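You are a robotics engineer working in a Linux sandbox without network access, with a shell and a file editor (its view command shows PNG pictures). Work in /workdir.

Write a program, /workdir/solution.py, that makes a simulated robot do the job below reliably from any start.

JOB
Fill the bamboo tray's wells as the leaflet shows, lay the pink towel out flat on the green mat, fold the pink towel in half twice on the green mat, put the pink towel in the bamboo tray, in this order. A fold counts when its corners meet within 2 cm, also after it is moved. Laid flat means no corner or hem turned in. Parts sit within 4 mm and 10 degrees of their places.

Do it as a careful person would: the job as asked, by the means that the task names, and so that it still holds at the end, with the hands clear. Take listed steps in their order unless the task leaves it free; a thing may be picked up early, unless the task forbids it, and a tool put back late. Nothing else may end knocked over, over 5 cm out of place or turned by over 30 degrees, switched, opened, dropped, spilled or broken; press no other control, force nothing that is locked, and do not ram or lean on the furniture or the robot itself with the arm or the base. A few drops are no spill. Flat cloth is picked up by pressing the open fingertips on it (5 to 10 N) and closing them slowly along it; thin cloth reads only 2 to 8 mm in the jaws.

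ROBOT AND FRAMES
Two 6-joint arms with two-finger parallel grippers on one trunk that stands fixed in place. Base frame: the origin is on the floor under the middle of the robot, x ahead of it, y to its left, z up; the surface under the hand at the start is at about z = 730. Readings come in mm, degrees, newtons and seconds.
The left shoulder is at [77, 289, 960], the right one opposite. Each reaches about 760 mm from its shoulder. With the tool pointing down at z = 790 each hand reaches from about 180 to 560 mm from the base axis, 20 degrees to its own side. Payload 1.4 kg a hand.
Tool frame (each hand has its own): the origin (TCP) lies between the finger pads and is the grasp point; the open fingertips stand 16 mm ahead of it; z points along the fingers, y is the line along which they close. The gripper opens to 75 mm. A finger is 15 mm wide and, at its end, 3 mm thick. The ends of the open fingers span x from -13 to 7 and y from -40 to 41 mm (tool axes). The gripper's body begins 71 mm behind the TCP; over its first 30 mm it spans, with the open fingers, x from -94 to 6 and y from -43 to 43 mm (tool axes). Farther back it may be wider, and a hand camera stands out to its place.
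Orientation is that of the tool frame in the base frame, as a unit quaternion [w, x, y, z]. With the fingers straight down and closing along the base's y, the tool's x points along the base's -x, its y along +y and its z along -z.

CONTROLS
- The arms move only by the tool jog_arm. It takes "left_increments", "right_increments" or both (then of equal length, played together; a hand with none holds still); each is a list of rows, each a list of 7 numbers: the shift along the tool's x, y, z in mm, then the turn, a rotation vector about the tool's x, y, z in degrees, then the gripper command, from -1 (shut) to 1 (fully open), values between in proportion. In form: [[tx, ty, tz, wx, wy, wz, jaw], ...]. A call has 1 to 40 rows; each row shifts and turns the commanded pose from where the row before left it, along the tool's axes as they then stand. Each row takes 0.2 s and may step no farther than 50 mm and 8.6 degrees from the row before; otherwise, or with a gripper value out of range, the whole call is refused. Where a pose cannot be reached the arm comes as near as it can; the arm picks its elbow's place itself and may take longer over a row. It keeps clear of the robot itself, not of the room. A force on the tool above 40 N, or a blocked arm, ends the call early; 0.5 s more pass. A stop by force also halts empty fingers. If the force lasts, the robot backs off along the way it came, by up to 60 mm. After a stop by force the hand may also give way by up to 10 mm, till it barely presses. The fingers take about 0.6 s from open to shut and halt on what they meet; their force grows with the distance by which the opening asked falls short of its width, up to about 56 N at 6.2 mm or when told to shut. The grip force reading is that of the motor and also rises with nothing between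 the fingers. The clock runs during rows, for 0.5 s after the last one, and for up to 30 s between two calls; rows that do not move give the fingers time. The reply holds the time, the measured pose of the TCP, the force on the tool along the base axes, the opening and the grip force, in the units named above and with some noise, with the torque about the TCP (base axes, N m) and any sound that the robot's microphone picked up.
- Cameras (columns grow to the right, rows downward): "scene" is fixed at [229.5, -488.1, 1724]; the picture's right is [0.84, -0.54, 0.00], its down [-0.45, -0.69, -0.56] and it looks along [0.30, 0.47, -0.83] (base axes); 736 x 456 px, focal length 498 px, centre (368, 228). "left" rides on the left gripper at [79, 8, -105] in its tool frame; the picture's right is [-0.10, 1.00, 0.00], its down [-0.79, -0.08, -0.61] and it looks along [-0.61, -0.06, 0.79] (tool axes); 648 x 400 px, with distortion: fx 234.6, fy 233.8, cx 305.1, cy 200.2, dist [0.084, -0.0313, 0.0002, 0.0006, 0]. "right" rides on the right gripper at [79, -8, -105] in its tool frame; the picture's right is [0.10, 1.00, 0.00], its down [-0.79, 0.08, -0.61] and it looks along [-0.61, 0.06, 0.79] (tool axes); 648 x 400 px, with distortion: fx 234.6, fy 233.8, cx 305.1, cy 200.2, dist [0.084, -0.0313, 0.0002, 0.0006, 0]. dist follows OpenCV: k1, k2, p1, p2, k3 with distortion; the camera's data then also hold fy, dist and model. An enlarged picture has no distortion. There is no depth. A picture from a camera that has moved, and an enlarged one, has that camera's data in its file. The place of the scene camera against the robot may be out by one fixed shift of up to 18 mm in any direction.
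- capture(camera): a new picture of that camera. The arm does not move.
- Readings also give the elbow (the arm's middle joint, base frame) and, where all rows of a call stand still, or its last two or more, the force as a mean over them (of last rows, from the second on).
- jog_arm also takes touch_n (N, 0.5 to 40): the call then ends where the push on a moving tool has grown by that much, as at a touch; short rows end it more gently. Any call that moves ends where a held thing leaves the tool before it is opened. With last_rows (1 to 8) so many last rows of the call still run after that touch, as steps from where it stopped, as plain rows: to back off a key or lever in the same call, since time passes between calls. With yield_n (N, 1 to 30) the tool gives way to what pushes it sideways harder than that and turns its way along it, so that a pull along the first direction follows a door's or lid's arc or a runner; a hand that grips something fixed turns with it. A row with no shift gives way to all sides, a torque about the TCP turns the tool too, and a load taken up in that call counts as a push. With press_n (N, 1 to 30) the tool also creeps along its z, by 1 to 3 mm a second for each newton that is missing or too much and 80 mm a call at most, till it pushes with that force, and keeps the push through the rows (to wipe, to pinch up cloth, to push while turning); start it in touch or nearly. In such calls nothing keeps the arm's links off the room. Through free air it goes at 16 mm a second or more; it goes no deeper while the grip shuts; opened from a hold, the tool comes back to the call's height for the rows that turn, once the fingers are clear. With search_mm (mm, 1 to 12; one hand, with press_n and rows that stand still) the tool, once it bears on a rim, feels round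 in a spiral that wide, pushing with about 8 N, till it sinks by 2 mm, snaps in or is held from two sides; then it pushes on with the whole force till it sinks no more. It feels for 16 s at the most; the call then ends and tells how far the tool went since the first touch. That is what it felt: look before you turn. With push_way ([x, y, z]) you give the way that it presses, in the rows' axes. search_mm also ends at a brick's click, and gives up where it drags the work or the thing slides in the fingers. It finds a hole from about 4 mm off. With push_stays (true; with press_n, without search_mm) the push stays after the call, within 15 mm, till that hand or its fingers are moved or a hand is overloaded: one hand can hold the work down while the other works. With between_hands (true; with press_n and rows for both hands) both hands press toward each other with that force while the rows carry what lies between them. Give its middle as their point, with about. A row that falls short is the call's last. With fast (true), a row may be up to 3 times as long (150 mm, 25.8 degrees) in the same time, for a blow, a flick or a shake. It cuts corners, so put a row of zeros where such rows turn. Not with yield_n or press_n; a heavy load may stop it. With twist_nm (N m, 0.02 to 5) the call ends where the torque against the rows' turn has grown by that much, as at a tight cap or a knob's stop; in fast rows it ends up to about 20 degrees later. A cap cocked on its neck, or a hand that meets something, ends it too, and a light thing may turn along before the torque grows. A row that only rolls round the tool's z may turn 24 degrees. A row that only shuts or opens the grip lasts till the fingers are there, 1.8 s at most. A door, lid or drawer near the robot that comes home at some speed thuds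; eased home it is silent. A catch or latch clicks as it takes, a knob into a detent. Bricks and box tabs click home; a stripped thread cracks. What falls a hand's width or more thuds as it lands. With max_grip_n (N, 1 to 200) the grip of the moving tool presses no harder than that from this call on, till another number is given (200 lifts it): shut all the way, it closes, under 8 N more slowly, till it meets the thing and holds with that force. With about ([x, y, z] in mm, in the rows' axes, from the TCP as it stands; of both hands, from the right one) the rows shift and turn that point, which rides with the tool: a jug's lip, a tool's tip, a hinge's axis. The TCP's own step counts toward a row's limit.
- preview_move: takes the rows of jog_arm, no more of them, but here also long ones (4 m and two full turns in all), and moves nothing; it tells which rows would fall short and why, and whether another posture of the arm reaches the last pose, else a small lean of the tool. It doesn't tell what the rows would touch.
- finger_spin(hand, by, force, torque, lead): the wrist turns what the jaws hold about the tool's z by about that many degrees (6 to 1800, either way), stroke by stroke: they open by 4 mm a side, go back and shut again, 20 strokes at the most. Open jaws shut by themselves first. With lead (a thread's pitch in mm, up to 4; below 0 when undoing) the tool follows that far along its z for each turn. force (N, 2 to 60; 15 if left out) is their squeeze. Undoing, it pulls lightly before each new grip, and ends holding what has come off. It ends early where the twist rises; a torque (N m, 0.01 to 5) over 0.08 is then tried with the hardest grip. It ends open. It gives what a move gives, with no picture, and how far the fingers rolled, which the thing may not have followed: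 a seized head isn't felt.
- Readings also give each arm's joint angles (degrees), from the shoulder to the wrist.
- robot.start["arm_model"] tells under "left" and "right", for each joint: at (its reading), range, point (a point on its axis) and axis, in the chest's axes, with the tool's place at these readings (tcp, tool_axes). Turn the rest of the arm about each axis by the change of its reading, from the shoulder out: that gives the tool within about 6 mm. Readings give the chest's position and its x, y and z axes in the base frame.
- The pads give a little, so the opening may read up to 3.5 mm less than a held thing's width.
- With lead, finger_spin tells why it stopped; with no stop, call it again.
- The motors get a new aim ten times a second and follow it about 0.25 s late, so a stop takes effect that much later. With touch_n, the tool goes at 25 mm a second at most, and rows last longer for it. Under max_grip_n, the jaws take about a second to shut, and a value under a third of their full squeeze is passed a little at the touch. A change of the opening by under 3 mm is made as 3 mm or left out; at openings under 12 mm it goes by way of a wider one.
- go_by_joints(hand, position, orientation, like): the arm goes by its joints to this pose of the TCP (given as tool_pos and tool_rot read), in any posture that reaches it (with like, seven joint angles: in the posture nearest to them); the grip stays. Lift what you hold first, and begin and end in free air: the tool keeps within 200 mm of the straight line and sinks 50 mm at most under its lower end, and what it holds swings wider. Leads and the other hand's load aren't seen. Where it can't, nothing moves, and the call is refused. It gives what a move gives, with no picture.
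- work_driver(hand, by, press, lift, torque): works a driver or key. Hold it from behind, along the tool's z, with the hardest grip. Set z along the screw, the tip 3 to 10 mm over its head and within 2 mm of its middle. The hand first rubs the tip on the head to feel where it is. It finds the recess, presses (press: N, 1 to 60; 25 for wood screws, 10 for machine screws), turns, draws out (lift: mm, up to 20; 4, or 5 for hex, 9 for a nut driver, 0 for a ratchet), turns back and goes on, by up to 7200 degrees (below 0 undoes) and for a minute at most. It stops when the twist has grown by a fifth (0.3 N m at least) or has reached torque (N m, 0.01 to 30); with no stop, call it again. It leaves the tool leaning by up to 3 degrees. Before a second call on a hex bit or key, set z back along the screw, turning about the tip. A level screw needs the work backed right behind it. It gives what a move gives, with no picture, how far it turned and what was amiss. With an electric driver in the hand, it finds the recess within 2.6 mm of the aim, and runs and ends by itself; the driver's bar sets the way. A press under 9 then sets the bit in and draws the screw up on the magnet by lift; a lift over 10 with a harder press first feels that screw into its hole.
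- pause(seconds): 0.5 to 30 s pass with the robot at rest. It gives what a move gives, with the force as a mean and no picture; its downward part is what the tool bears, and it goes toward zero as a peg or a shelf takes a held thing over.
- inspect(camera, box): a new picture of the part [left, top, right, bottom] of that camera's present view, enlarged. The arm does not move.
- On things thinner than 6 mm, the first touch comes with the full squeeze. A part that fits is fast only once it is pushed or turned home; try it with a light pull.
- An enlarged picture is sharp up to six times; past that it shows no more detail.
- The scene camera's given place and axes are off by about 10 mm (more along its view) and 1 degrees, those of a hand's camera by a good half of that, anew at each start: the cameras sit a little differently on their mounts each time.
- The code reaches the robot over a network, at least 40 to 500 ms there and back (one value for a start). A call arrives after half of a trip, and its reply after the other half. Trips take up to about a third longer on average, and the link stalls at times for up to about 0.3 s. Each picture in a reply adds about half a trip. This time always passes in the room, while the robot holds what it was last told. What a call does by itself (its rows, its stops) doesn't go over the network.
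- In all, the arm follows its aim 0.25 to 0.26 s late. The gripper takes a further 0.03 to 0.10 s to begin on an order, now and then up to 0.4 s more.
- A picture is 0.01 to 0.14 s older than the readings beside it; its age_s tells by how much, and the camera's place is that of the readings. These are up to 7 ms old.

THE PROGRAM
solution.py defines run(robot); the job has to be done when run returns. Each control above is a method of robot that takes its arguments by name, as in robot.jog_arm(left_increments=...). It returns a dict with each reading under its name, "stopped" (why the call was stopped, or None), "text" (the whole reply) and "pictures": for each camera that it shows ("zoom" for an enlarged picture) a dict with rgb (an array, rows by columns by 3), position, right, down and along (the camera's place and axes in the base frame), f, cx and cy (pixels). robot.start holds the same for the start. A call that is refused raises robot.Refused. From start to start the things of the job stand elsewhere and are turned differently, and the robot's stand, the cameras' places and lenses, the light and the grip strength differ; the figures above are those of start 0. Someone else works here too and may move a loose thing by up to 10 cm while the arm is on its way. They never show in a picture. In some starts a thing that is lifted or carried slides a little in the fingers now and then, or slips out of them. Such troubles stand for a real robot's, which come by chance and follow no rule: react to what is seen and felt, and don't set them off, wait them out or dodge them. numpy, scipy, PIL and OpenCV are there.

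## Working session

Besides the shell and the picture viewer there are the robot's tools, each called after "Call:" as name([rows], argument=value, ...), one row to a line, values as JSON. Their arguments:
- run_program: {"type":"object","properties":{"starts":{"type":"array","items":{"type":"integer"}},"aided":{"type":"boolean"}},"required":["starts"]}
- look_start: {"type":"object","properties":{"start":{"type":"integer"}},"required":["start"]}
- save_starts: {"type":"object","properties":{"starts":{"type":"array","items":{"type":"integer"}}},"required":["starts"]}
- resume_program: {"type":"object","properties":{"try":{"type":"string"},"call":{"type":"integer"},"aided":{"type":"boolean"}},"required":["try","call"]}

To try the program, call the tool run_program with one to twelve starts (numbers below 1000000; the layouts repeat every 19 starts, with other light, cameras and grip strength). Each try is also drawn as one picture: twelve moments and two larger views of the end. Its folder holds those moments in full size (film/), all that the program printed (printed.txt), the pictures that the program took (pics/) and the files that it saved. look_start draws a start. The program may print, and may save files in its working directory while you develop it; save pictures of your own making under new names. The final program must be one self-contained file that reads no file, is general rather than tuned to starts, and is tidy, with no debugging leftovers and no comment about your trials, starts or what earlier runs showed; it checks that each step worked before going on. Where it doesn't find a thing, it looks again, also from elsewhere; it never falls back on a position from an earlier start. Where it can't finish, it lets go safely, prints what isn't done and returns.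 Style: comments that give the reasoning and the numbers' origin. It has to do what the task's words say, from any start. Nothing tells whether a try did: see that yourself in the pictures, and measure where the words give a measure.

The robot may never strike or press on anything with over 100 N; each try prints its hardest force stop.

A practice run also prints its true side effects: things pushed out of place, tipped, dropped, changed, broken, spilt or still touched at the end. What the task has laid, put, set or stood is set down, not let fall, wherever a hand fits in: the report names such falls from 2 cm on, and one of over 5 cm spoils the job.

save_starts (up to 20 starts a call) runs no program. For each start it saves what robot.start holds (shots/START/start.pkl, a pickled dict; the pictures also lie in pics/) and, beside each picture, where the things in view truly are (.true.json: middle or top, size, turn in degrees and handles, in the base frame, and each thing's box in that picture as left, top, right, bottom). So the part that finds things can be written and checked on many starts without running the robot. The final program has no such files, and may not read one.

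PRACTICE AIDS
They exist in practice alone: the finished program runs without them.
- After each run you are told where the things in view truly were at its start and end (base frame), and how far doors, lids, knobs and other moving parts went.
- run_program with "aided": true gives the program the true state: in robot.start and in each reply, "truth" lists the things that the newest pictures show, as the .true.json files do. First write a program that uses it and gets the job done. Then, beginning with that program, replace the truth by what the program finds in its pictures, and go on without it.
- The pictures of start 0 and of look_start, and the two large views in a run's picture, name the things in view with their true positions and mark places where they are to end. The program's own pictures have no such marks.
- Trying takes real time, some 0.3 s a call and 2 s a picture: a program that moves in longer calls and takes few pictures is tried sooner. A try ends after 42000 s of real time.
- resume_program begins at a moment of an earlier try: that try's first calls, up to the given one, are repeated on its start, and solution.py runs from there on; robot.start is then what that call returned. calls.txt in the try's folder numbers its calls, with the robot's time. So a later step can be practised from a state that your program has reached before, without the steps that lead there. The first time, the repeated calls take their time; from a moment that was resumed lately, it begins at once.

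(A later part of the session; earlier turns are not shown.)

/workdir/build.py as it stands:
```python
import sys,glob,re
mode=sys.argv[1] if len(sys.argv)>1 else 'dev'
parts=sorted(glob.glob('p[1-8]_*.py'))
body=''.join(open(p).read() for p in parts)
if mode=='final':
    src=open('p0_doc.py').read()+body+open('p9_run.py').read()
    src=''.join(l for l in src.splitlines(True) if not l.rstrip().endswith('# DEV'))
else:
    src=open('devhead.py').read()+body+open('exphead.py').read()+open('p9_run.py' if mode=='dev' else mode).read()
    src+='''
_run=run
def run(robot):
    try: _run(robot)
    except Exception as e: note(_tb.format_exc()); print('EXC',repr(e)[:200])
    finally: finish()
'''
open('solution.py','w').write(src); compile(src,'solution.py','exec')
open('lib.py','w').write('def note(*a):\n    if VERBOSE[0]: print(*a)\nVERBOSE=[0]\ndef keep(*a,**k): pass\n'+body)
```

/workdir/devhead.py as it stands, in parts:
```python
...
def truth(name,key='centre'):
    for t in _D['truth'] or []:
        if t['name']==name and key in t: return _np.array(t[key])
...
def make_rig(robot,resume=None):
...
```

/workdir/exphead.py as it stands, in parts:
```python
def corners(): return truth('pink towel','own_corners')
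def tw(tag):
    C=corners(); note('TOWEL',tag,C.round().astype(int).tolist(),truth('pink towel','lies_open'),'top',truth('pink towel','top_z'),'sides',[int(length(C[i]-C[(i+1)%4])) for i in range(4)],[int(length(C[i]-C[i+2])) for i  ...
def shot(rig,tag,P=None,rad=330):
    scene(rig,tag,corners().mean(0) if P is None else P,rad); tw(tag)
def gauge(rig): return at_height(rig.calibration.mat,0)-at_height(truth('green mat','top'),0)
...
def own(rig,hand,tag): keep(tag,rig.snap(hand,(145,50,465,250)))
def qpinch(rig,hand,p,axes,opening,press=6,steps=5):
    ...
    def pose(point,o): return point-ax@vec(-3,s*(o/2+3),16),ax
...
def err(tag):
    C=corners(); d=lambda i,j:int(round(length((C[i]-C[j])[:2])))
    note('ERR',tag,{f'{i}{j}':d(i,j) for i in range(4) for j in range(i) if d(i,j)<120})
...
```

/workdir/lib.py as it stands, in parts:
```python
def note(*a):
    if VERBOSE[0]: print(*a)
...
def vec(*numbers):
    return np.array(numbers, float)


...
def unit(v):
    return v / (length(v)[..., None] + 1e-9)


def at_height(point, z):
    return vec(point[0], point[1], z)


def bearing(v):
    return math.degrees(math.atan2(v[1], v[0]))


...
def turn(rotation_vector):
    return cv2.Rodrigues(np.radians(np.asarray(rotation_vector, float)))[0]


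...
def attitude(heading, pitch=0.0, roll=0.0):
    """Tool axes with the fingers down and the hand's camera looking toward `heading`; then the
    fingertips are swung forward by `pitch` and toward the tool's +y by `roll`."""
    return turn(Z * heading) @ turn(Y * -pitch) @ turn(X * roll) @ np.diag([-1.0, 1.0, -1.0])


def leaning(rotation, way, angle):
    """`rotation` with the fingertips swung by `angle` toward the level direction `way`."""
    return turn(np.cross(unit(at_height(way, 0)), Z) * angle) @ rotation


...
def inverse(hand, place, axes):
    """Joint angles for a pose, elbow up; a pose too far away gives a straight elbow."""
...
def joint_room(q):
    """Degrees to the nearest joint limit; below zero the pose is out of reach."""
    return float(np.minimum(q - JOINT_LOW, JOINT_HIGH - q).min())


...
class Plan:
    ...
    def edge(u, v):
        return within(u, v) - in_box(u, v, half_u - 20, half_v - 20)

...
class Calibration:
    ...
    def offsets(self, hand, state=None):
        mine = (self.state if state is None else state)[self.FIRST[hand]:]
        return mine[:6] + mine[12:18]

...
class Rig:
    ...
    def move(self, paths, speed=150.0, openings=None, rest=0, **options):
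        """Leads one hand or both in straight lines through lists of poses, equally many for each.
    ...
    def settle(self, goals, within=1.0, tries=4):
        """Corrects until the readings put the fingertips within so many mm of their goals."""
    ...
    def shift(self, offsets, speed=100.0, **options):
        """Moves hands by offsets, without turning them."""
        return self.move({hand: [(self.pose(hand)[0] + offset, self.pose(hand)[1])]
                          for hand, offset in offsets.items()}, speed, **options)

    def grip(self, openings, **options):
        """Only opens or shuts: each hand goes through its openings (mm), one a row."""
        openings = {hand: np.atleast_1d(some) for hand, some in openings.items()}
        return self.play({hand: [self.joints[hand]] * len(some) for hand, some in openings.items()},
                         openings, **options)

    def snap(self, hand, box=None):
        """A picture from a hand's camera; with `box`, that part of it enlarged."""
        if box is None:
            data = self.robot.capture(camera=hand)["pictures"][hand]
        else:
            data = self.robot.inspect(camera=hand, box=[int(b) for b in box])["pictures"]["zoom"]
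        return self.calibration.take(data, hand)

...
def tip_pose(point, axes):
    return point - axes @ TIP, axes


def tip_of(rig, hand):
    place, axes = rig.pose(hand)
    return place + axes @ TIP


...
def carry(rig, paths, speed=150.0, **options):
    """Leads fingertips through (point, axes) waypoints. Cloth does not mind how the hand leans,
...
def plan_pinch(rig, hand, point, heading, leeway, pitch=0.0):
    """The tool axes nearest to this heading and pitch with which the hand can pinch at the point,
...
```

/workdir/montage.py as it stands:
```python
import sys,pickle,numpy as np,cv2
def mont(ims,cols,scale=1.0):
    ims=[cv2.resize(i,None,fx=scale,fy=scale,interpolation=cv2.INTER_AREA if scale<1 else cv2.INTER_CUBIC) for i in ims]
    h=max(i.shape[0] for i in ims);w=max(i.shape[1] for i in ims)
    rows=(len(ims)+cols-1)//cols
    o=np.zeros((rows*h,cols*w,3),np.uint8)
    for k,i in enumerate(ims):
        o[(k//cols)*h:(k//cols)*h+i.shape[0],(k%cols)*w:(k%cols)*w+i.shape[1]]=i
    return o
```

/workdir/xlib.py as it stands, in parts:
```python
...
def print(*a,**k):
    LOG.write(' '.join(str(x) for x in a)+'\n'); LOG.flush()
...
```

View /workdir/v/a.png

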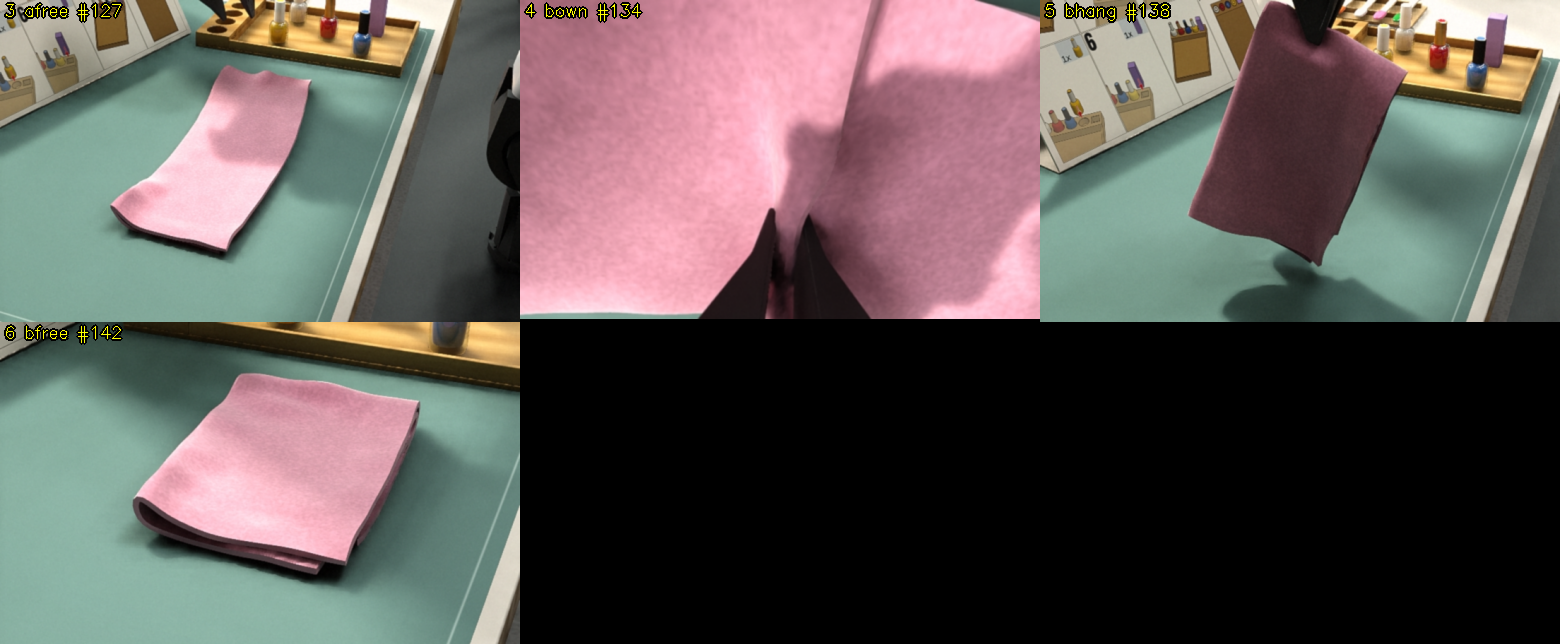

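```bash
cd /workdir; cat >> exphead.py <<'E'
def trace(rig,h,tag,lay,order=(1,2,3,0)):
    C=corners()+gauge(rig); t=tip_of(rig,h); s=np.cross(Z,lay); m=C[list(order[1:3])].mean(0)
    note('TR',tag,'tip',t.round().astype(int).tolist(),'back',int((t-m)@lay),*[(int(round(-(C[k]-m)@lay)),int(round((C[k]-m)@s)),int(C[k][2]-730)) for k in order],'w',rig.width[h])
E
cat > exp.py <<'E'
def run(robot):
    rig=make_rig(robot,('026_start15',127)); rig.snap('left')
    C=corners()+gauge(rig); v=unit(at_height(C[3]+C[0]-C[2]-C[1],0)); u=np.cross(v,Z); h='right'
    p=at_height(C.mean(0),730)+u*56
    ax,cost=plan_pinch(rig,h,p,bearing(u),0)
    qpinch(rig,h,p,ax,56,9,8); tw('pinched')
    carry(rig,{h:[(p+Z*104,ax),(p+Z*240,ax)]},80); ax=attitude(0)
    def go(ks,sp=110,**k):
        for y,z,l in ks:
            carry(rig,{h:[(vec(350,y,730+z),leaning(ax,Y,l))]},sp,**k); trace(rig,h,'',-Y)
    go([(200,240,0)],rest=3); shot(rig,'hang',tip_of(rig,h)-110*Z,200)
    go([(185,215,0),(160,203,0),(100,197,0)]); shot(rig,'s1',at_height(tip_of(rig,h),790)+40*Y,160)
    go([(50,185,5),(0,165,10)]); shot(rig,'s2',at_height(tip_of(rig,h),790)+80*Y,160)
    go([(-50,125,15),(-100,70,25),(-140,30,35),(-170,14,35),(-215,14,35)]); shot(rig,'s3',at_height(tip_of(rig,h),750)+110*Y,160)
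    go([(-150,120,10),(0,240,0),(200,240,0)],rest=2); shot(rig,'hang',tip_of(rig,h)-110*Z,200)
    go([(170,211,0),(60,174,5),(-50,94,15),(-100,40,25),(-130,14,35),(-215,14,35)]); shot(rig,'s4',at_height(tip_of(rig,h),750)+110*Y,160)
    rig.grip({h:40}); rig.shift({h:-50*rig.pose(h)[1][:,2]+40*Z}); shot(rig,'free',truth('pink towel'),180); err('free')
E
python build.py exp.py
```

```text
(no output)
```

Call:
resume_program(try="026_start15", call=127, aided=true)

```text
start 15: the program ran to its end; ended at 249 s after 19 calls; force stops 0; side effects: mani towel is still touched; picture: runs/027_start15/film.png
truly, at the start (base frame, mm): base coat bottle middle [435.0, -405.0, 772.0], turned -90.0 degrees; colour coat bottle middle [370.0, -355.0, 772.0], turned -90.0 degrees; gloss coat bottle middle [305.0, -305.0, 772.0], turned -90.0 degrees; nail oil bottle middle [440.0, -305.0, 772.0], turned -90.0 degrees; sanding block middle [300.0, -403.0, 772.0], turned -90.0 degrees; pink towel middle [484.0, 207.0, 755.0], its own corners [[554.0, 289.0, 733.0], [438.0, 221.0, 733.0], [368.0, 155.0, 733.0], [628.0, 228.0, 733.0]], 26% lying open; green mat top [510.0, -35.0, 730.0], turned 90.0 degrees; bamboo tray top [373.0, -355.0, 735.0], turned -90.0 degrees; bamboo tray middle [400.0, -355.0, 743.0], turned -90.0 degrees; swatch stick middle [474.0, -568.0, 748.0], turned 89.0 degrees; swatch stick middle [508.0, -568.0, 748.0], turned 90.0 degrees
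truly, at the end (base frame, mm): colour coat bottle middle [370.0, -355.0, 772.0], turned -90.0 degrees; gloss coat bottle middle [305.0, -305.0, 772.0], turned -90.0 degrees; nail oil bottle middle [440.0, -305.0, 772.0], turned -90.0 degrees; sanding block middle [300.0, -403.0, 772.0], turned -90.0 degrees; pink towel middle [355.0, -51.0, 744.0], its own corners [[284.0, 57.0, 744.0], [298.0, 28.0, 733.0], [305.0, 56.0, 733.0], [301.0, 63.0, 738.0]], 27% lying open; green mat top [510.0, -35.0, 730.0], turned 90.0 degrees; bamboo tray top [373.0, -355.0, 735.0], turned -90.0 degrees; bamboo tray middle [400.0, -355.0, 743.0], turned -90.0 degrees; leaflet middle [738.0, -121.0, 863.0], turned -105.0 degrees; swatch stick middle [541.0, -568.0, 748.0], turned 91.0 degrees
EXC Trouble("the towel's way is out of the right arm's reach")
```

```bash
cd /workdir; ./lg _start15 'TR |ERR|PINCH|Error|Trouble' 230; python kv.py _start15 0: 4 400
```

```text
#133 229s PINCH right [-2.5 -1.4  3.8] [-2.7 -0.7  3.5] 8.6
#135 236s TR  tip [353, 203, 979] back 5 (-22, -6, 51) (-6, -2, 35) (6, 2, 38) (20, -12, 48) w 8.2
#137 238s TR  tip [355, 193, 950] back -3 (-18, -6, 23) (-4, -2, 6) (4, 2, 8) (22, -11, 18) w 8.2
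#138 239s TR  tip [351, 164, 929] back 33 (-58, -10, 3) (-6, -2, 3) (6, 2, 3) (8, -16, 8) w 7.8
#139 240s TR  tip [352, 99, 923] back 58 (-49, -8, 3) (-6, 0, 3) (6, 0, 3) (8, -16, 11) w 7.8
#141 242s TR  tip [352, 49, 912] back 68 (-38, -3, 3) (-6, 1, 3) (6, -1, 5) (2, -18, 11) w 7.8
#142 244s TR  tip [352, -1, 894] back 77 (-34, 1, 3) (-4, 2, 3) (4, -2, 8) (-2, -18, 13) w 7.8
#144 246s TR  tip [351, -52, 854] back 125 (-32, -2, 3) (-4, 2, 3) (4, -2, 8) (-4, -19, 14) w 7.8
#145 247s TR  tip [352, -101, 798] back 171 (-32, -4, 3) (-4, 2, 3) (4, -2, 8) (-3, -19, 14) w 7.8
#146 249s TR  tip [351, -143, 757] back 194 (-32, -5, 3) (-4, 2, 3) (4, -2, 8) (-2, -19, 14) w 7.8
    raise Trouble(f"the towel's way is out of the {hand} arm's reach")
<run_path>.Trouble: the towel's way is out of the right arm's reach
```

View /workdir/v/a.png

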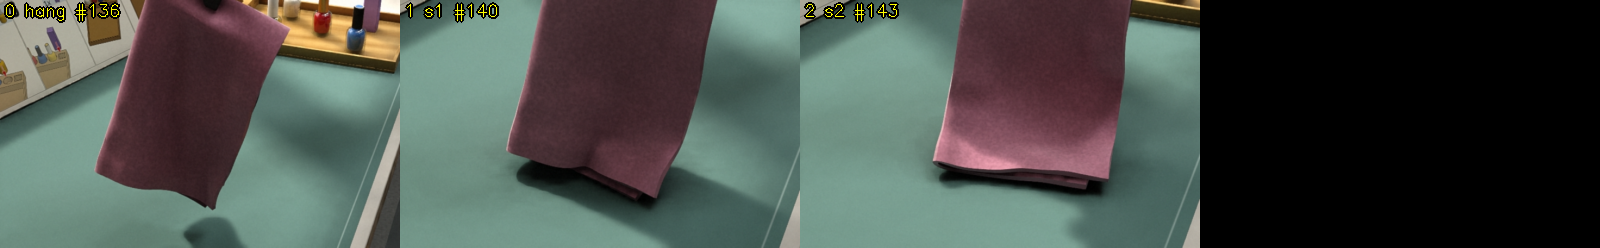

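```bash
cd /workdir
cat > exp.py <<'E'
def run(robot):
    rig=make_rig(robot,('026_start15',127)); rig.snap('left'); rig.standing=[]
    C=corners()+gauge(rig); v=unit(at_height(C[3]+C[0]-C[2]-C[1],0)); u=np.cross(v,Z); h='right'
    p=at_height(C.mean(0),730)+u*56
    ax,cost=plan_pinch(rig,h,p,bearing(u),0); note('cost',cost)
    qpinch(rig,h,p,ax,56,9,8); tw('pinched')
    carry(rig,{h:[(p+Z*104,ax),(p+Z*240,ax)]},80); ax=attitude(0)
    def go(ks,sp=110,x=380,**k):
        for y,z,l in ks:
            rig.move({h:[tip_pose(vec(x,y,730+z),leaning(ax,Y,l))]},sp,**k); trace(rig,h,'',-Y)
    go([(100,240,30),(220,230,80)],rest=2); shot(rig,'hang',tip_of(rig,h)-110*Z,200)
    go([(160,175,80),(80,140,80),(0,95,78),(-50,60,74),(-62,15,58)]); shot(rig,'s3',at_height(tip_of(rig,h),750)+110*Y,160)
    rig.grip({h:30}); rig.shift({h:-45*rig.pose(h)[1][:,2]}); rig.shift({h:70*Z}); trace(rig,h,'free',-Y); shot(rig,'free',truth('pink towel'),180); err('free')
    F=truth('pink towel','corners')+gauge(rig); note(F); e=F[np.argsort(F[:,1])[:2]].mean(0); p=at_height(e,730)+Y*20
    a=leaning(attitude(0),Y,12); rig.move({h:[tip_pose(p+Z*70,a)]},120,{h:64}); 
    above=tip_pose(p+40*Z,a); rig.move({h:[above]},120); rig.settle({h:above},1.5,2); down=[round(float(k),3) for k in -a[2]]
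    rig.grip({h:[64]*12},press_n=8,push_way=down); note('down',tip_of(rig,h)-p); own(rig,h,'down')
    os=64*np.linspace(1,0,8)[1:]
    while len(os) and not rig.grip({h:os},press_n=8,push_way=down): os=os[1:][os[1:]<rig.width[h]-2]
    trace(rig,h,'repinched',-Y); own(rig,h,'shut')
    y=tip_of(rig,h)[1]; go([(y+30,110,12),(100,240,12)],x=p[0]); shot(rig,'hang',tip_of(rig,h)-110*Z,200)
    go([(60,175,12),(-10,140,12),(-90,95,12),(-140,50,12),(-150,15,12)],x=p[0])
    rig.grip({h:40}); rig.shift({h:70*Z}); trace(rig,h,'free',-Y); shot(rig,'free',truth('pink towel'),180); err('free')
E
python build.py exp.py
```

```text
(no output)
```

Call:
resume_program(try="026_start15", call=127, aided=true)

```text
start 15: the program ran to its end; ended at 266 s after 28 calls; force stops 0; side effects: mani towel is still touched; picture: runs/028_start15/film.png
truly, at the start (base frame, mm): base coat bottle middle [435.0, -405.0, 772.0], turned -90.0 degrees; colour coat bottle middle [370.0, -355.0, 772.0], turned -90.0 degrees; gloss coat bottle middle [305.0, -305.0, 772.0], turned -90.0 degrees; nail oil bottle middle [440.0, -305.0, 772.0], turned -90.0 degrees; sanding block middle [300.0, -403.0, 772.0], turned -90.0 degrees; pink towel middle [484.0, 207.0, 755.0], its own corners [[554.0, 289.0, 733.0], [438.0, 221.0, 733.0], [368.0, 155.0, 733.0], [628.0, 228.0, 733.0]], 26% lying open; green mat top [510.0, -35.0, 730.0], turned 90.0 degrees; bamboo tray top [373.0, -355.0, 735.0], turned -90.0 degrees; bamboo tray middle [400.0, -355.0, 743.0], turned -90.0 degrees; swatch stick middle [474.0, -568.0, 748.0], turned 89.0 degrees; swatch stick middle [508.0, -568.0, 748.0], turned 90.0 degrees
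truly, at the end (base frame, mm): base coat bottle middle [435.0, -405.0, 772.0], turned -90.0 degrees; colour coat bottle middle [370.0, -355.0, 772.0], turned -90.0 degrees; gloss coat bottle middle [305.0, -305.0, 772.0], turned -90.0 degrees; nail oil bottle middle [440.0, -305.0, 772.0], turned -90.0 degrees; sanding block middle [300.0, -403.0, 772.0], turned -90.0 degrees; pink towel middle [390.0, 30.0, 776.0], its own corners [[329.0, 114.0, 751.0], [333.0, 94.0, 733.0], [337.0, 125.0, 733.0], [344.0, 129.0, 738.0]], 19% lying open; green mat top [510.0, -35.0, 730.0], turned 90.0 degrees; bamboo tray top [373.0, -355.0, 735.0], turned -90.0 degrees; bamboo tray middle [400.0, -355.0, 743.0], turned -90.0 degrees; leaflet middle [738.0, -121.0, 863.0], turned -105.0 degrees
EXC Trouble("the way is out of the right arm's reach")
```

```bash
cd /workdir; ./lg _start15 'TR |ERR|PINCH|Error|Trouble|down|cost|reach' 200; python kv.py _start15 0: 4 400
```

```text
#128 0s cost 0.0
#133 228s PINCH right [-1.9 -1.1  3.6] [-1.7 -1.4  3.4] 8.6
#135 234s TR  tip [383, 103, 972] back 4 (-26, 3, 48) (-8, 0, 34) (8, 0, 36) (20, -10, 48) w 7.8
#136 238s TR  tip [383, 225, 963] back 14 (-26, 4, 40) (-10, -2, 28) (10, 2, 33) (21, -14, 53) w 7.0
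#138 240s TR  tip [382, 163, 904] back 53 (-38, 2, 3) (-6, -4, 3) (6, 4, 7) (-8, -8, 12) w 7.0
#139 242s TR  tip [379, 80, 867] back 126 (-36, -4, 3) (-4, -4, 3) (4, 4, 8) (-10, -10, 14) w 7.0
#140 244s TR  tip [382, 1, 826] back 161 (-34, -8, 3) (-3, -4, 3) (3, 4, 8) (-8, -11, 18) w 7.0
#141 246s TR  tip [382, -49, 791] back 188 (-34, -9, 3) (-2, -4, 3) (2, 4, 8) (-8, -11, 18) w 7.0
#142 248s TR  tip [381, -59, 749] back 198 (-34, -9, 3) (-2, -4, 3) (2, 4, 8) (-8, -11, 18) w 7.0
#146 252s TR free tip [383, -99, 835] back 238 (-34, -9, 3) (-2, -4, 3) (2, 4, 8) (-8, -11, 17) w 30.0
#147 252s ERR free {'10': 25, '20': 9, '21': 31, '30': 19, '31': 38, '32': 9}
#151 260s down [-1.4  0.7  5.2]
#153 264s TR repinched tip [379, -47, 737] back 178 (-33, -8, 3) (-2, -4, 3) (2, 4, 8) (-14, -12, 22) w 9.8
#155 266s TR  tip [380, -19, 827] back 137 (-33, -8, 3) (-2, -4, 3) (2, 4, 8) (-13, -12, 21) w 9.4
#155 266s out of reach right [377.9  74.  958.1] [43.6 63.  13.6 92.3 -9.4 45.9]
    raise Trouble(f"the way is out of the {hand} arm's reach")
<run_path>.Trouble: the way is out of the right arm's reach
```

View /workdir/v/a.png

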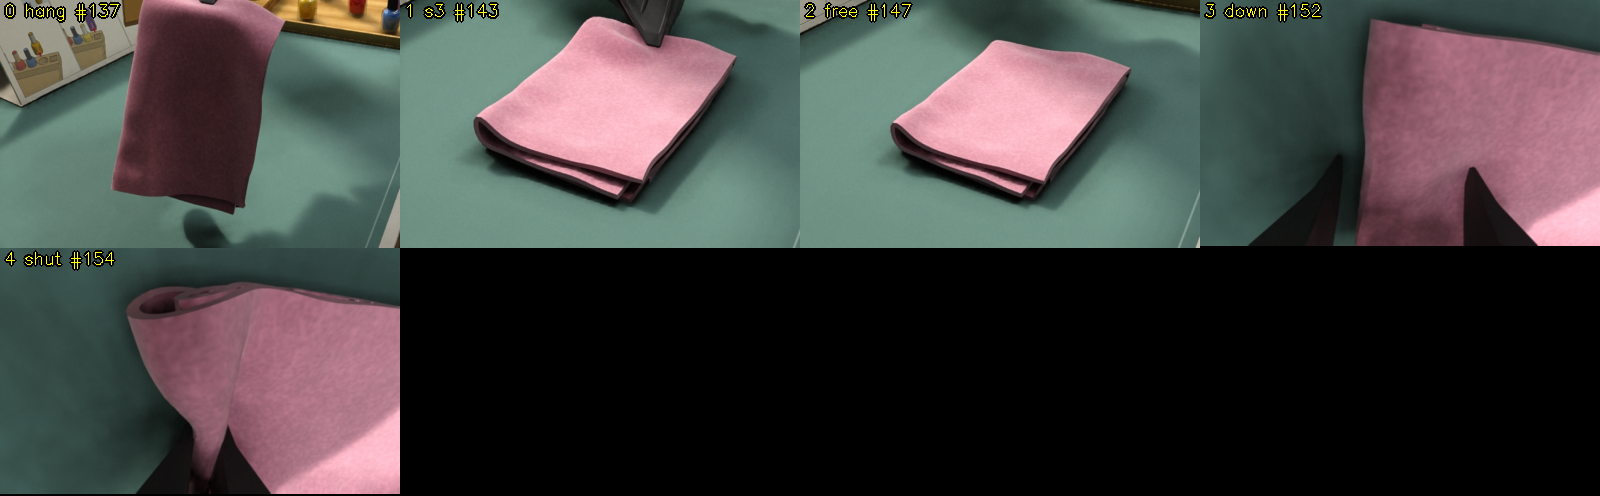

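```bash
cd /workdir
cat > exp.py <<'E'
def run(robot):
    rig=make_rig(robot,('026_start15',127)); rig.snap('left'); rig.standing=[]
    C=corners()+gauge(rig); v=unit(at_height(C[3]+C[0]-C[2]-C[1],0)); u=np.cross(v,Z); h='right'
    p=at_height(C.mean(0),730)+u*56
    ax,cost=plan_pinch(rig,h,p,bearing(u),0); note('cost',cost)
    qpinch(rig,h,p,ax,56,9,8); tw('pinched')
    carry(rig,{h:[(p+Z*104,ax),(p+Z*240,ax)]},80); ax=attitude(0)
    def go(ks,sp=110,x=380,**k):
        for y,z,l,t in ks:
            rig.move({h:[tip_pose(vec(x,y,730+z),turn(Y*t)@leaning(ax,Y,l))]},sp,**k); trace(rig,h,'',-Y)
    go([(100,245,30,10),(260,235,80,18)],rest=2); shot(rig,'hang',tip_of(rig,h)-110*Z,200)
    go([(245,215,80,18),(170,185,80,18),(100,155,80,18)]); shot(rig,'s1',at_height(tip_of(rig,h),790)+80*Y,160)
    go([(0,100,78,5),(-50,60,74,0),(-62,15,58,0)]); shot(rig,'s3',at_height(tip_of(rig,h),750)+110*Y,160)
    go([(0,120,60,0),(150,235,70,0),(280,235,80,0)]); go([(270,202,80,0),(200,192,80,0),(130,182,80,0),(60,150,80,0),(-20,100,78,0),(-60,60,74,0)])
    go([(0,120,60,0),(150,245,70,10),(220,245,60,25)]); go([(210,225,60,25),(130,185,60,25),(60,145,60,25),(-10,100,60,10),(-55,60,60,0),(-66,15,58,0)])
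    rig.grip({h:30}); rig.shift({h:-45*rig.pose(h)[1][:,2]}); rig.shift({h:70*Z}); trace(rig,h,'free',-Y); shot(rig,'free',truth('pink towel'),180); err('free')
E
python build.py exp.py
```

```text
(no output)
```

Call:
resume_program(try="026_start15", call=127, aided=true)

```text
start 15: the program ran to its end; ended at 232 s after 7 calls; force stops 0; side effects: mani towel is still touched; picture: runs/029_start15/film.png
truly, at the start (base frame, mm): base coat bottle middle [435.0, -405.0, 772.0], turned -90.0 degrees; colour coat bottle middle [370.0, -355.0, 772.0], turned -90.0 degrees; gloss coat bottle middle [305.0, -305.0, 772.0], turned -90.0 degrees; nail oil bottle middle [440.0, -305.0, 772.0], turned -90.0 degrees; sanding block middle [300.0, -403.0, 772.0], turned -90.0 degrees; pink towel middle [484.0, 207.0, 755.0], its own corners [[554.0, 289.0, 733.0], [438.0, 221.0, 733.0], [368.0, 155.0, 733.0], [628.0, 228.0, 733.0]], 26% lying open; green mat top [510.0, -35.0, 730.0], turned 90.0 degrees; bamboo tray top [373.0, -355.0, 735.0], turned -90.0 degrees; bamboo tray middle [400.0, -355.0, 743.0], turned -90.0 degrees; swatch stick middle [474.0, -568.0, 748.0], turned 89.0 degrees; swatch stick middle [508.0, -568.0, 748.0], turned 90.0 degrees
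truly, at the end (base frame, mm): base coat bottle middle [435.0, -405.0, 772.0], turned -90.0 degrees; colour coat bottle middle [370.0, -355.0, 772.0], turned -90.0 degrees; gloss coat bottle middle [305.0, -305.0, 772.0], turned -90.0 degrees; nail oil bottle middle [440.0, -305.0, 772.0], turned -90.0 degrees; sanding block middle [300.0, -403.0, 772.0], turned -90.0 degrees; pink towel middle [410.0, 34.0, 866.0], its own corners [[369.0, 58.0, 755.0], [373.0, 14.0, 763.0], [377.0, 28.0, 747.0], [377.0, 39.0, 749.0]], 9% lying open; green mat top [510.0, -35.0, 730.0], turned 90.0 degrees; bamboo tray top [373.0, -355.0, 735.0], turned -90.0 degrees; leaflet middle [738.0, -121.0, 863.0], turned -105.0 degrees
EXC Trouble("the way is out of the right arm's reach")
```

```bash
cd /workdir; ./lg _start15 'TR |ERR|PINCH|Error|Trouble|down|reach' 200; python kv.py _start15 0: 4 400
```

```text
#133 228s PINCH right [-2.1 -1.7  3.6] [-2.3 -1.3  3.4] 9.0
#134 232s out of reach right [379.9  89.2 988.5] [ 39.   59.3  19.7  85.2 -28.9  46.2]
    raise Trouble(f"the way is out of the {hand} arm's reach")
<run_path>.Trouble: the way is out of the right arm's reachTraceback (most recent call last):
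  File "/workdir/kv.py", line 31, in <module>
    save('a',mont([label(cv2.resize(K[i].rgb,None,fx=w/K[i].rgb.shape[1],fy=w/K[i].rgb.shape[1],interpolation=cv2.INTER_AREA),f'{i} {K[i].tag} #{K[i].n}') for i in idx],cols))
             ~~~~^^^^^^^^^^^^^^^^^^^^^^^^^^^^^^^^^^^^^^^^^^^^^^^^^^^^^^^^^^^^^^^^^^^^^^^^^^^^^^^^^^^^^^^^^^^^^^^^^^^^^^^^^^^^^^^^^^^^^^^^^^^^^^^^^^^^^^^^^^^^^^^^^^^^^^^^^^^^^
  File "/workdir/montage.py", line 4, in mont
    h=max(i.shape[0] for i in ims);w=max(i.shape[1] for i in ims)
ValueError: max() iterable argument is empty
```

View /workdir/v/a.png

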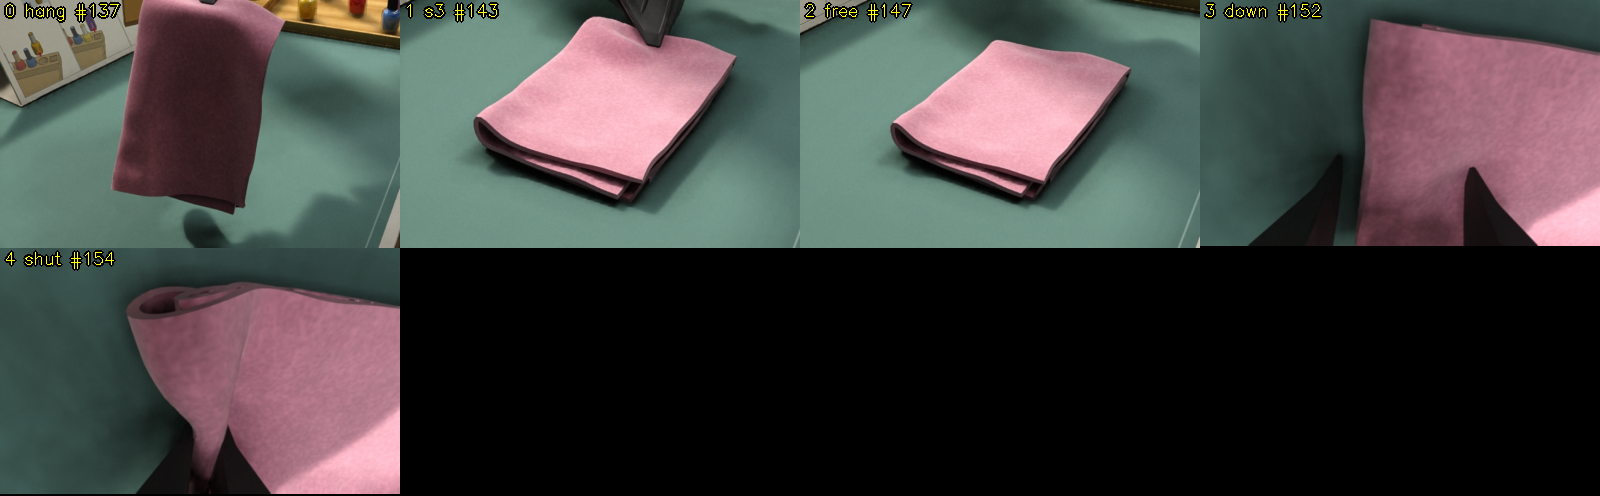

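```bash
cd /workdir; sed -i 's/go(\[(100,245,30,10),(260,235,80,18)\]/go([(30,240,70,10),(260,235,80,18)]/; s/(150,245,70,10),(220,245,60,25)/(100,245,70,10),(200,245,70,25)/; s/go(\[(210,225,60,25),(130,185,60,25),(60,145,60,25),(-10,100,60,10)/go([(190,225,70,25),(120,185,65,25),(55,145,60,25),(-10,100,60,10)/' exp.py; python build.py exp.py; python - <<'E'
from lib import *
import re
for m in re.findall(r'\((-?\d+),(\d+),(\d+),(\d+)\)',open('exp.py').read()):
    y,z,l,t=map(float,m); q=inverse('right',*tip_pose(vec(380,y,730+z),turn(Y*t)@leaning(attitude(0),Y,l)))
    if joint_room(q)<6: print(m,q.round())
E
```

```text
(no output)
```

Call:
resume_program(try="026_start15", call=127, aided=true)

```text
start 15: the program ran to its end; ended at 289 s after 40 calls; force stops 0; side effects: none; picture: runs/030_start15/film.png
truly, at the start (base frame, mm): base coat bottle middle [435.0, -405.0, 772.0], turned -90.0 degrees; colour coat bottle middle [370.0, -355.0, 772.0], turned -90.0 degrees; gloss coat bottle middle [305.0, -305.0, 772.0], turned -90.0 degrees; nail oil bottle middle [440.0, -305.0, 772.0], turned -90.0 degrees; sanding block middle [300.0, -403.0, 772.0], turned -90.0 degrees; pink towel middle [484.0, 207.0, 755.0], its own corners [[554.0, 289.0, 733.0], [438.0, 221.0, 733.0], [368.0, 155.0, 733.0], [628.0, 228.0, 733.0]], 26% lying open; green mat top [510.0, -35.0, 730.0], turned 90.0 degrees; bamboo tray top [373.0, -355.0, 735.0], turned -90.0 degrees; bamboo tray middle [400.0, -355.0, 743.0], turned -90.0 degrees; swatch stick middle [474.0, -568.0, 748.0], turned 89.0 degrees; swatch stick middle [508.0, -568.0, 748.0], turned 90.0 degrees
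truly, at the end (base frame, mm): base coat bottle middle [435.0, -405.0, 772.0], turned -90.0 degrees; colour coat bottle middle [370.0, -355.0, 772.0], turned -90.0 degrees; gloss coat bottle middle [305.0, -305.0, 772.0], turned -90.0 degrees; nail oil bottle middle [440.0, -305.0, 772.0], turned -90.0 degrees; sanding block middle [300.0, -403.0, 772.0], turned -90.0 degrees; pink towel middle [380.0, 28.0, 745.0], its own corners [[310.0, 127.0, 749.0], [318.0, 102.0, 733.0], [317.0, 127.0, 734.0], [331.0, 141.0, 738.0]], 26% lying open; green mat top [510.0, -35.0, 730.0], turned 90.0 degrees; bamboo tray top [373.0, -355.0, 735.0], turned -90.0 degrees; bamboo tray middle [400.0, -355.0, 743.0], turned -90.0 degrees; leaflet middle [738.0, -121.0, 863.0], turned -105.0 degrees
```

```bash
cd /workdir; ./lg _start15 'TR |ERR|PINCH|Error|Trouble|down|reach' 200; python kv.py _start15 0: 4 400
```

```text
#133 228s PINCH right [-1.9 -1.2  3.6] [-1.8 -1.4  3.4] 8.6
#135 236s TR  tip [386, 34, 973] back 1 (-26, 16, 53) (-10, 3, 43) (10, -3, 46) (22, -18, 67) w 7.0
#136 240s TR  tip [381, 264, 973] back -7 (-22, 26, 53) (-8, 6, 46) (8, -6, 51) (14, -22, 73) w 7.0
#138 242s TR  tip [381, 248, 948] back -5 (-22, 28, 27) (-8, 6, 20) (8, -6, 25) (14, -22, 47) w 7.0
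#139 244s TR  tip [379, 171, 916] back 23 (-26, 26, 3) (-7, 2, 3) (7, -2, 3) (-7, -12, 14) w 7.0
#140 245s TR  tip [380, 102, 885] back 96 (-32, 36, 6) (-6, 0, 3) (6, 0, 4) (-13, -12, 12) w 7.0
#142 248s TR  tip [382, 1, 835] back 154 (-40, 26, 5) (-4, -2, 3) (4, 2, 7) (-12, -16, 10) w 7.0
#143 249s TR  tip [384, -48, 792] back 180 (-42, 19, 5) (-4, -3, 3) (4, 3, 7) (-12, -17, 12) w 7.0
#144 251s TR  tip [384, -58, 750] back 189 (-44, 18, 5) (-4, -3, 3) (4, 3, 6) (-12, -17, 13) w 7.0
#146 253s TR  tip [380, 0, 847] back 134 (-46, 20, 4) (-4, -2, 3) (4, 2, 7) (-10, -18, 9) w 7.0
#147 256s TR  tip [379, 152, 963] back 18 (-20, 0, 43) (-10, -3, 28) (10, 3, 30) (18, -12, 50) w 6.6
#148 258s TR  tip [381, 280, 962] back 16 (-20, 2, 40) (-10, -2, 25) (10, 2, 29) (18, -15, 50) w 6.6
#149 260s TR  tip [381, 271, 927] back 21 (-39, 14, 6) (-9, -4, 3) (9, 4, 3) (4, -9, 16) w 6.6
#150 262s TR  tip [381, 200, 917] back 69 (-46, 3, 3) (-6, -5, 3) (6, 5, 3) (-4, -13, 16) w 6.6
#151 263s TR  tip [381, 131, 910] back 82 (-42, -4, 3) (-6, -6, 3) (6, 6, 3) (-6, -14, 15) w 6.6
#152 265s TR  tip [382, 62, 881] back 112 (-34, -6, 3) (-4, -5, 3) (4, 5, 7) (-12, -14, 15) w 6.6
#153 267s TR  tip [383, -18, 829] back 162 (-32, -8, 3) (-4, -5, 3) (4, 5, 9) (-14, -15, 18) w 6.6
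#154 268s TR  tip [381, -58, 789] back 189 (-30, -10, 3) (-2, -6, 3) (2, 6, 10) (-12, -16, 19) w 6.6
#155 270s TR  tip [382, 1, 850] back 131 (-31, -9, 3) (-3, -5, 3) (3, 5, 9) (-12, -17, 18) w 6.6
#156 273s TR  tip [383, 102, 975] back -4 (-24, 6, 59) (-12, 0, 43) (12, 0, 44) (16, -20, 68) w 6.6
#157 275s TR  tip [383, 202, 979] back -13 (-22, 20, 67) (-12, 5, 57) (12, -5, 59) (12, -20, 85) w 6.6
#158 276s TR  tip [384, 191, 956] back -9 (-22, 18, 44) (-12, 5, 33) (12, -5, 37) (8, -19, 62) w 6.6
#159 278s TR  tip [381, 119, 910] back 6 (-20, 25, 3) (-10, 4, 3) (10, -4, 3) (-4, -5, 12) w 6.6
#160 280s TR  tip [378, 53, 875] back 83 (-29, 12, 3) (-11, -2, 4) (11, 2, 6) (-3, -8, 12) w 6.2
#161 282s TR  tip [377, -12, 831] back 155 (-32, -2, 3) (-8, -6, 4) (8, 6, 7) (-1, -11, 16) w 6.2
#162 283s TR  tip [379, -56, 791] back 182 (-32, -6, 3) (-7, -6, 4) (7, 6, 8) (-6, -14, 18) w 6.2
#163 285s TR  tip [382, -65, 747] back 191 (-32, -6, 3) (-7, -7, 4) (7, 7, 8) (-6, -14, 19) w 6.2
#166 289s TR free tip [387, -106, 839] back 232 (-32, -6, 3) (-7, -7, 4) (7, 7, 8) (-7, -14, 19) w 30.4
#167 289s ERR free {'10': 26, '20': 7, '21': 25, '30': 25, '31': 41, '32': 20}
```

View /workdir/v/a.png

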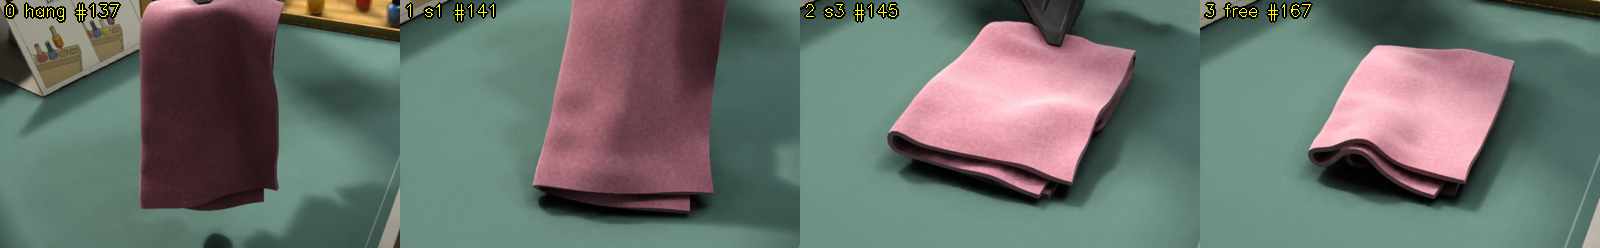

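```bash
cd /workdir
cat > exp.py <<'E'
def run(robot):
    rig=make_rig(robot,('026_start15',127)); rig.snap('left'); rig.standing=[]
    C=corners()+gauge(rig); v=unit(at_height(C[3]+C[0]-C[2]-C[1],0)); u=np.cross(v,Z); h='right'
    p=at_height(C.mean(0),730)+u*20
    ax,cost=plan_pinch(rig,h,p,bearing(u),0); note('cost',cost)
    qpinch(rig,h,p,ax,50,9,8); tw('pinched'); own(rig,h,'shut')
    carry(rig,{h:[(p+Z*104,ax)]},80); shot(rig,'half',tip_of(rig,h)-50*Z,200); carry(rig,{h:[(p+Z*260,ax)]},80); ax=attitude(0); trace(rig,h,'up',-Y);  shot(rig,'up',tip_of(rig,h)-110*Z,200)
    def go(ks,sp=110,x=340,**k):
        for y,z,l,t in ks:
            rig.move({h:[tip_pose(vec(x,y,730+z),turn(Y*t)@leaning(ax,Y,l))]},sp,**k); trace(rig,h,'',-Y)
    go([(30,250,70,0),(280,245,80,0)],rest=2); shot(rig,'hang',tip_of(rig,h)-110*Z,200)
    go([(260,215,80,0),(180,190,80,0),(100,165,80,0)]); shot(rig,'s1',at_height(tip_of(rig,h),790)+80*Y,160)
    go([(0,100,78,0),(-50,60,74,0),(-62,15,58,0)]); shot(rig,'s3',at_height(tip_of(rig,h),750)+110*Y,160)
    rig.grip({h:30}); rig.shift({h:-45*rig.pose(h)[1][:,2]}); rig.shift({h:70*Z}); trace(rig,h,'free',-Y); shot(rig,'free',truth('pink towel'),180); err('free')
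E
python build.py exp.py
```

```text
(no output)
```

Call:
resume_program(try="026_start15", call=127, aided=true)

```text
start 15: the program ran to its end; ended at 262 s after 26 calls; force stops 0; side effects: none; picture: runs/031_start15/film.png
truly, at the start (base frame, mm): base coat bottle middle [435.0, -405.0, 772.0], turned -90.0 degrees; colour coat bottle middle [370.0, -355.0, 772.0], turned -90.0 degrees; gloss coat bottle middle [305.0, -305.0, 772.0], turned -90.0 degrees; nail oil bottle middle [440.0, -305.0, 772.0], turned -90.0 degrees; sanding block middle [300.0, -403.0, 772.0], turned -90.0 degrees; pink towel middle [484.0, 207.0, 755.0], its own corners [[554.0, 289.0, 733.0], [438.0, 221.0, 733.0], [368.0, 155.0, 733.0], [628.0, 228.0, 733.0]], 26% lying open; green mat top [510.0, -35.0, 730.0], turned 90.0 degrees; bamboo tray top [373.0, -355.0, 735.0], turned -90.0 degrees; bamboo tray middle [400.0, -355.0, 743.0], turned -90.0 degrees; swatch stick middle [474.0, -568.0, 748.0], turned 89.0 degrees; swatch stick middle [508.0, -568.0, 748.0], turned 90.0 degrees
truly, at the end (base frame, mm): colour coat bottle middle [370.0, -355.0, 772.0], turned -90.0 degrees; gloss coat bottle middle [305.0, -305.0, 772.0], turned -90.0 degrees; nail oil bottle middle [440.0, -305.0, 772.0], turned -90.0 degrees; sanding block middle [300.0, -403.0, 772.0], turned -90.0 degrees; pink towel middle [371.0, 36.0, 747.0], its own corners [[293.0, 125.0, 748.0], [322.0, 123.0, 733.0], [326.0, 146.0, 733.0], [322.0, 145.0, 742.0]], 25% lying open; green mat top [510.0, -35.0, 730.0], turned 90.0 degrees; bamboo tray top [373.0, -355.0, 735.0], turned -90.0 degrees; bamboo tray middle [400.0, -355.0, 743.0], turned -90.0 degrees; leaflet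 middle [738.0, -121.0, 863.0], turned -105.0 degrees
```

```bash
cd /workdir; ./lg _start15 'TR |ERR|PINCH|Error|Trouble|down|reach' 200; python kv.py _start15 0: 4 400
```

```text
#133 233s PINCH right [0.8 0.  4.2] [-0.4  0.1  4.5] 8.2
#137 238s TR up tip [357, 21, 988] back 2 (-22, -3, 71) (-8, 0, 57) (8, 0, 57) (30, -8, 70) w 7.4
#139 243s TR  tip [344, 34, 982] back 26 (-22, 6, 67) (-2, 0, 57) (2, 0, 62) (22, -24, 91) w 6.2
#140 246s TR  tip [340, 283, 985] back 25 (-20, 8, 67) (-2, 0, 58) (2, 0, 65) (18, -26, 94) w 6.2
#142 248s TR  tip [342, 262, 949] back 29 (-20, 8, 32) (-2, 0, 23) (2, 0, 30) (20, -24, 60) w 6.2
#143 250s TR  tip [339, 181, 920] back 59 (-34, 10, 3) (-2, 2, 3) (2, -2, 8) (-8, -26, 31) w 6.2
#144 252s TR  tip [341, 101, 896] back 99 (-27, 4, 3) (0, 2, 3) (0, -2, 9) (-23, -26, 17) w 6.2
#146 254s TR  tip [342, 3, 832] back 163 (-24, 2, 3) (0, 2, 3) (0, -2, 11) (-24, -28, 15) w 6.2
#147 256s TR  tip [342, -48, 790] back 189 (-22, 0, 3) (0, 2, 3) (0, -2, 12) (-22, -30, 16) w 5.9
#148 258s TR  tip [342, -60, 749] back 197 (-22, -2, 3) (0, 2, 3) (0, -2, 12) (-20, -30, 18) w 4.7
#152 262s TR free tip [345, -101, 837] back 238 (-22, -2, 3) (0, 2, 3) (0, -2, 12) (-20, -31, 18) w 30.4
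#153 262s ERR free {'10': 29, '20': 39, '21': 23, '30': 35, '31': 22, '32': 4}
```

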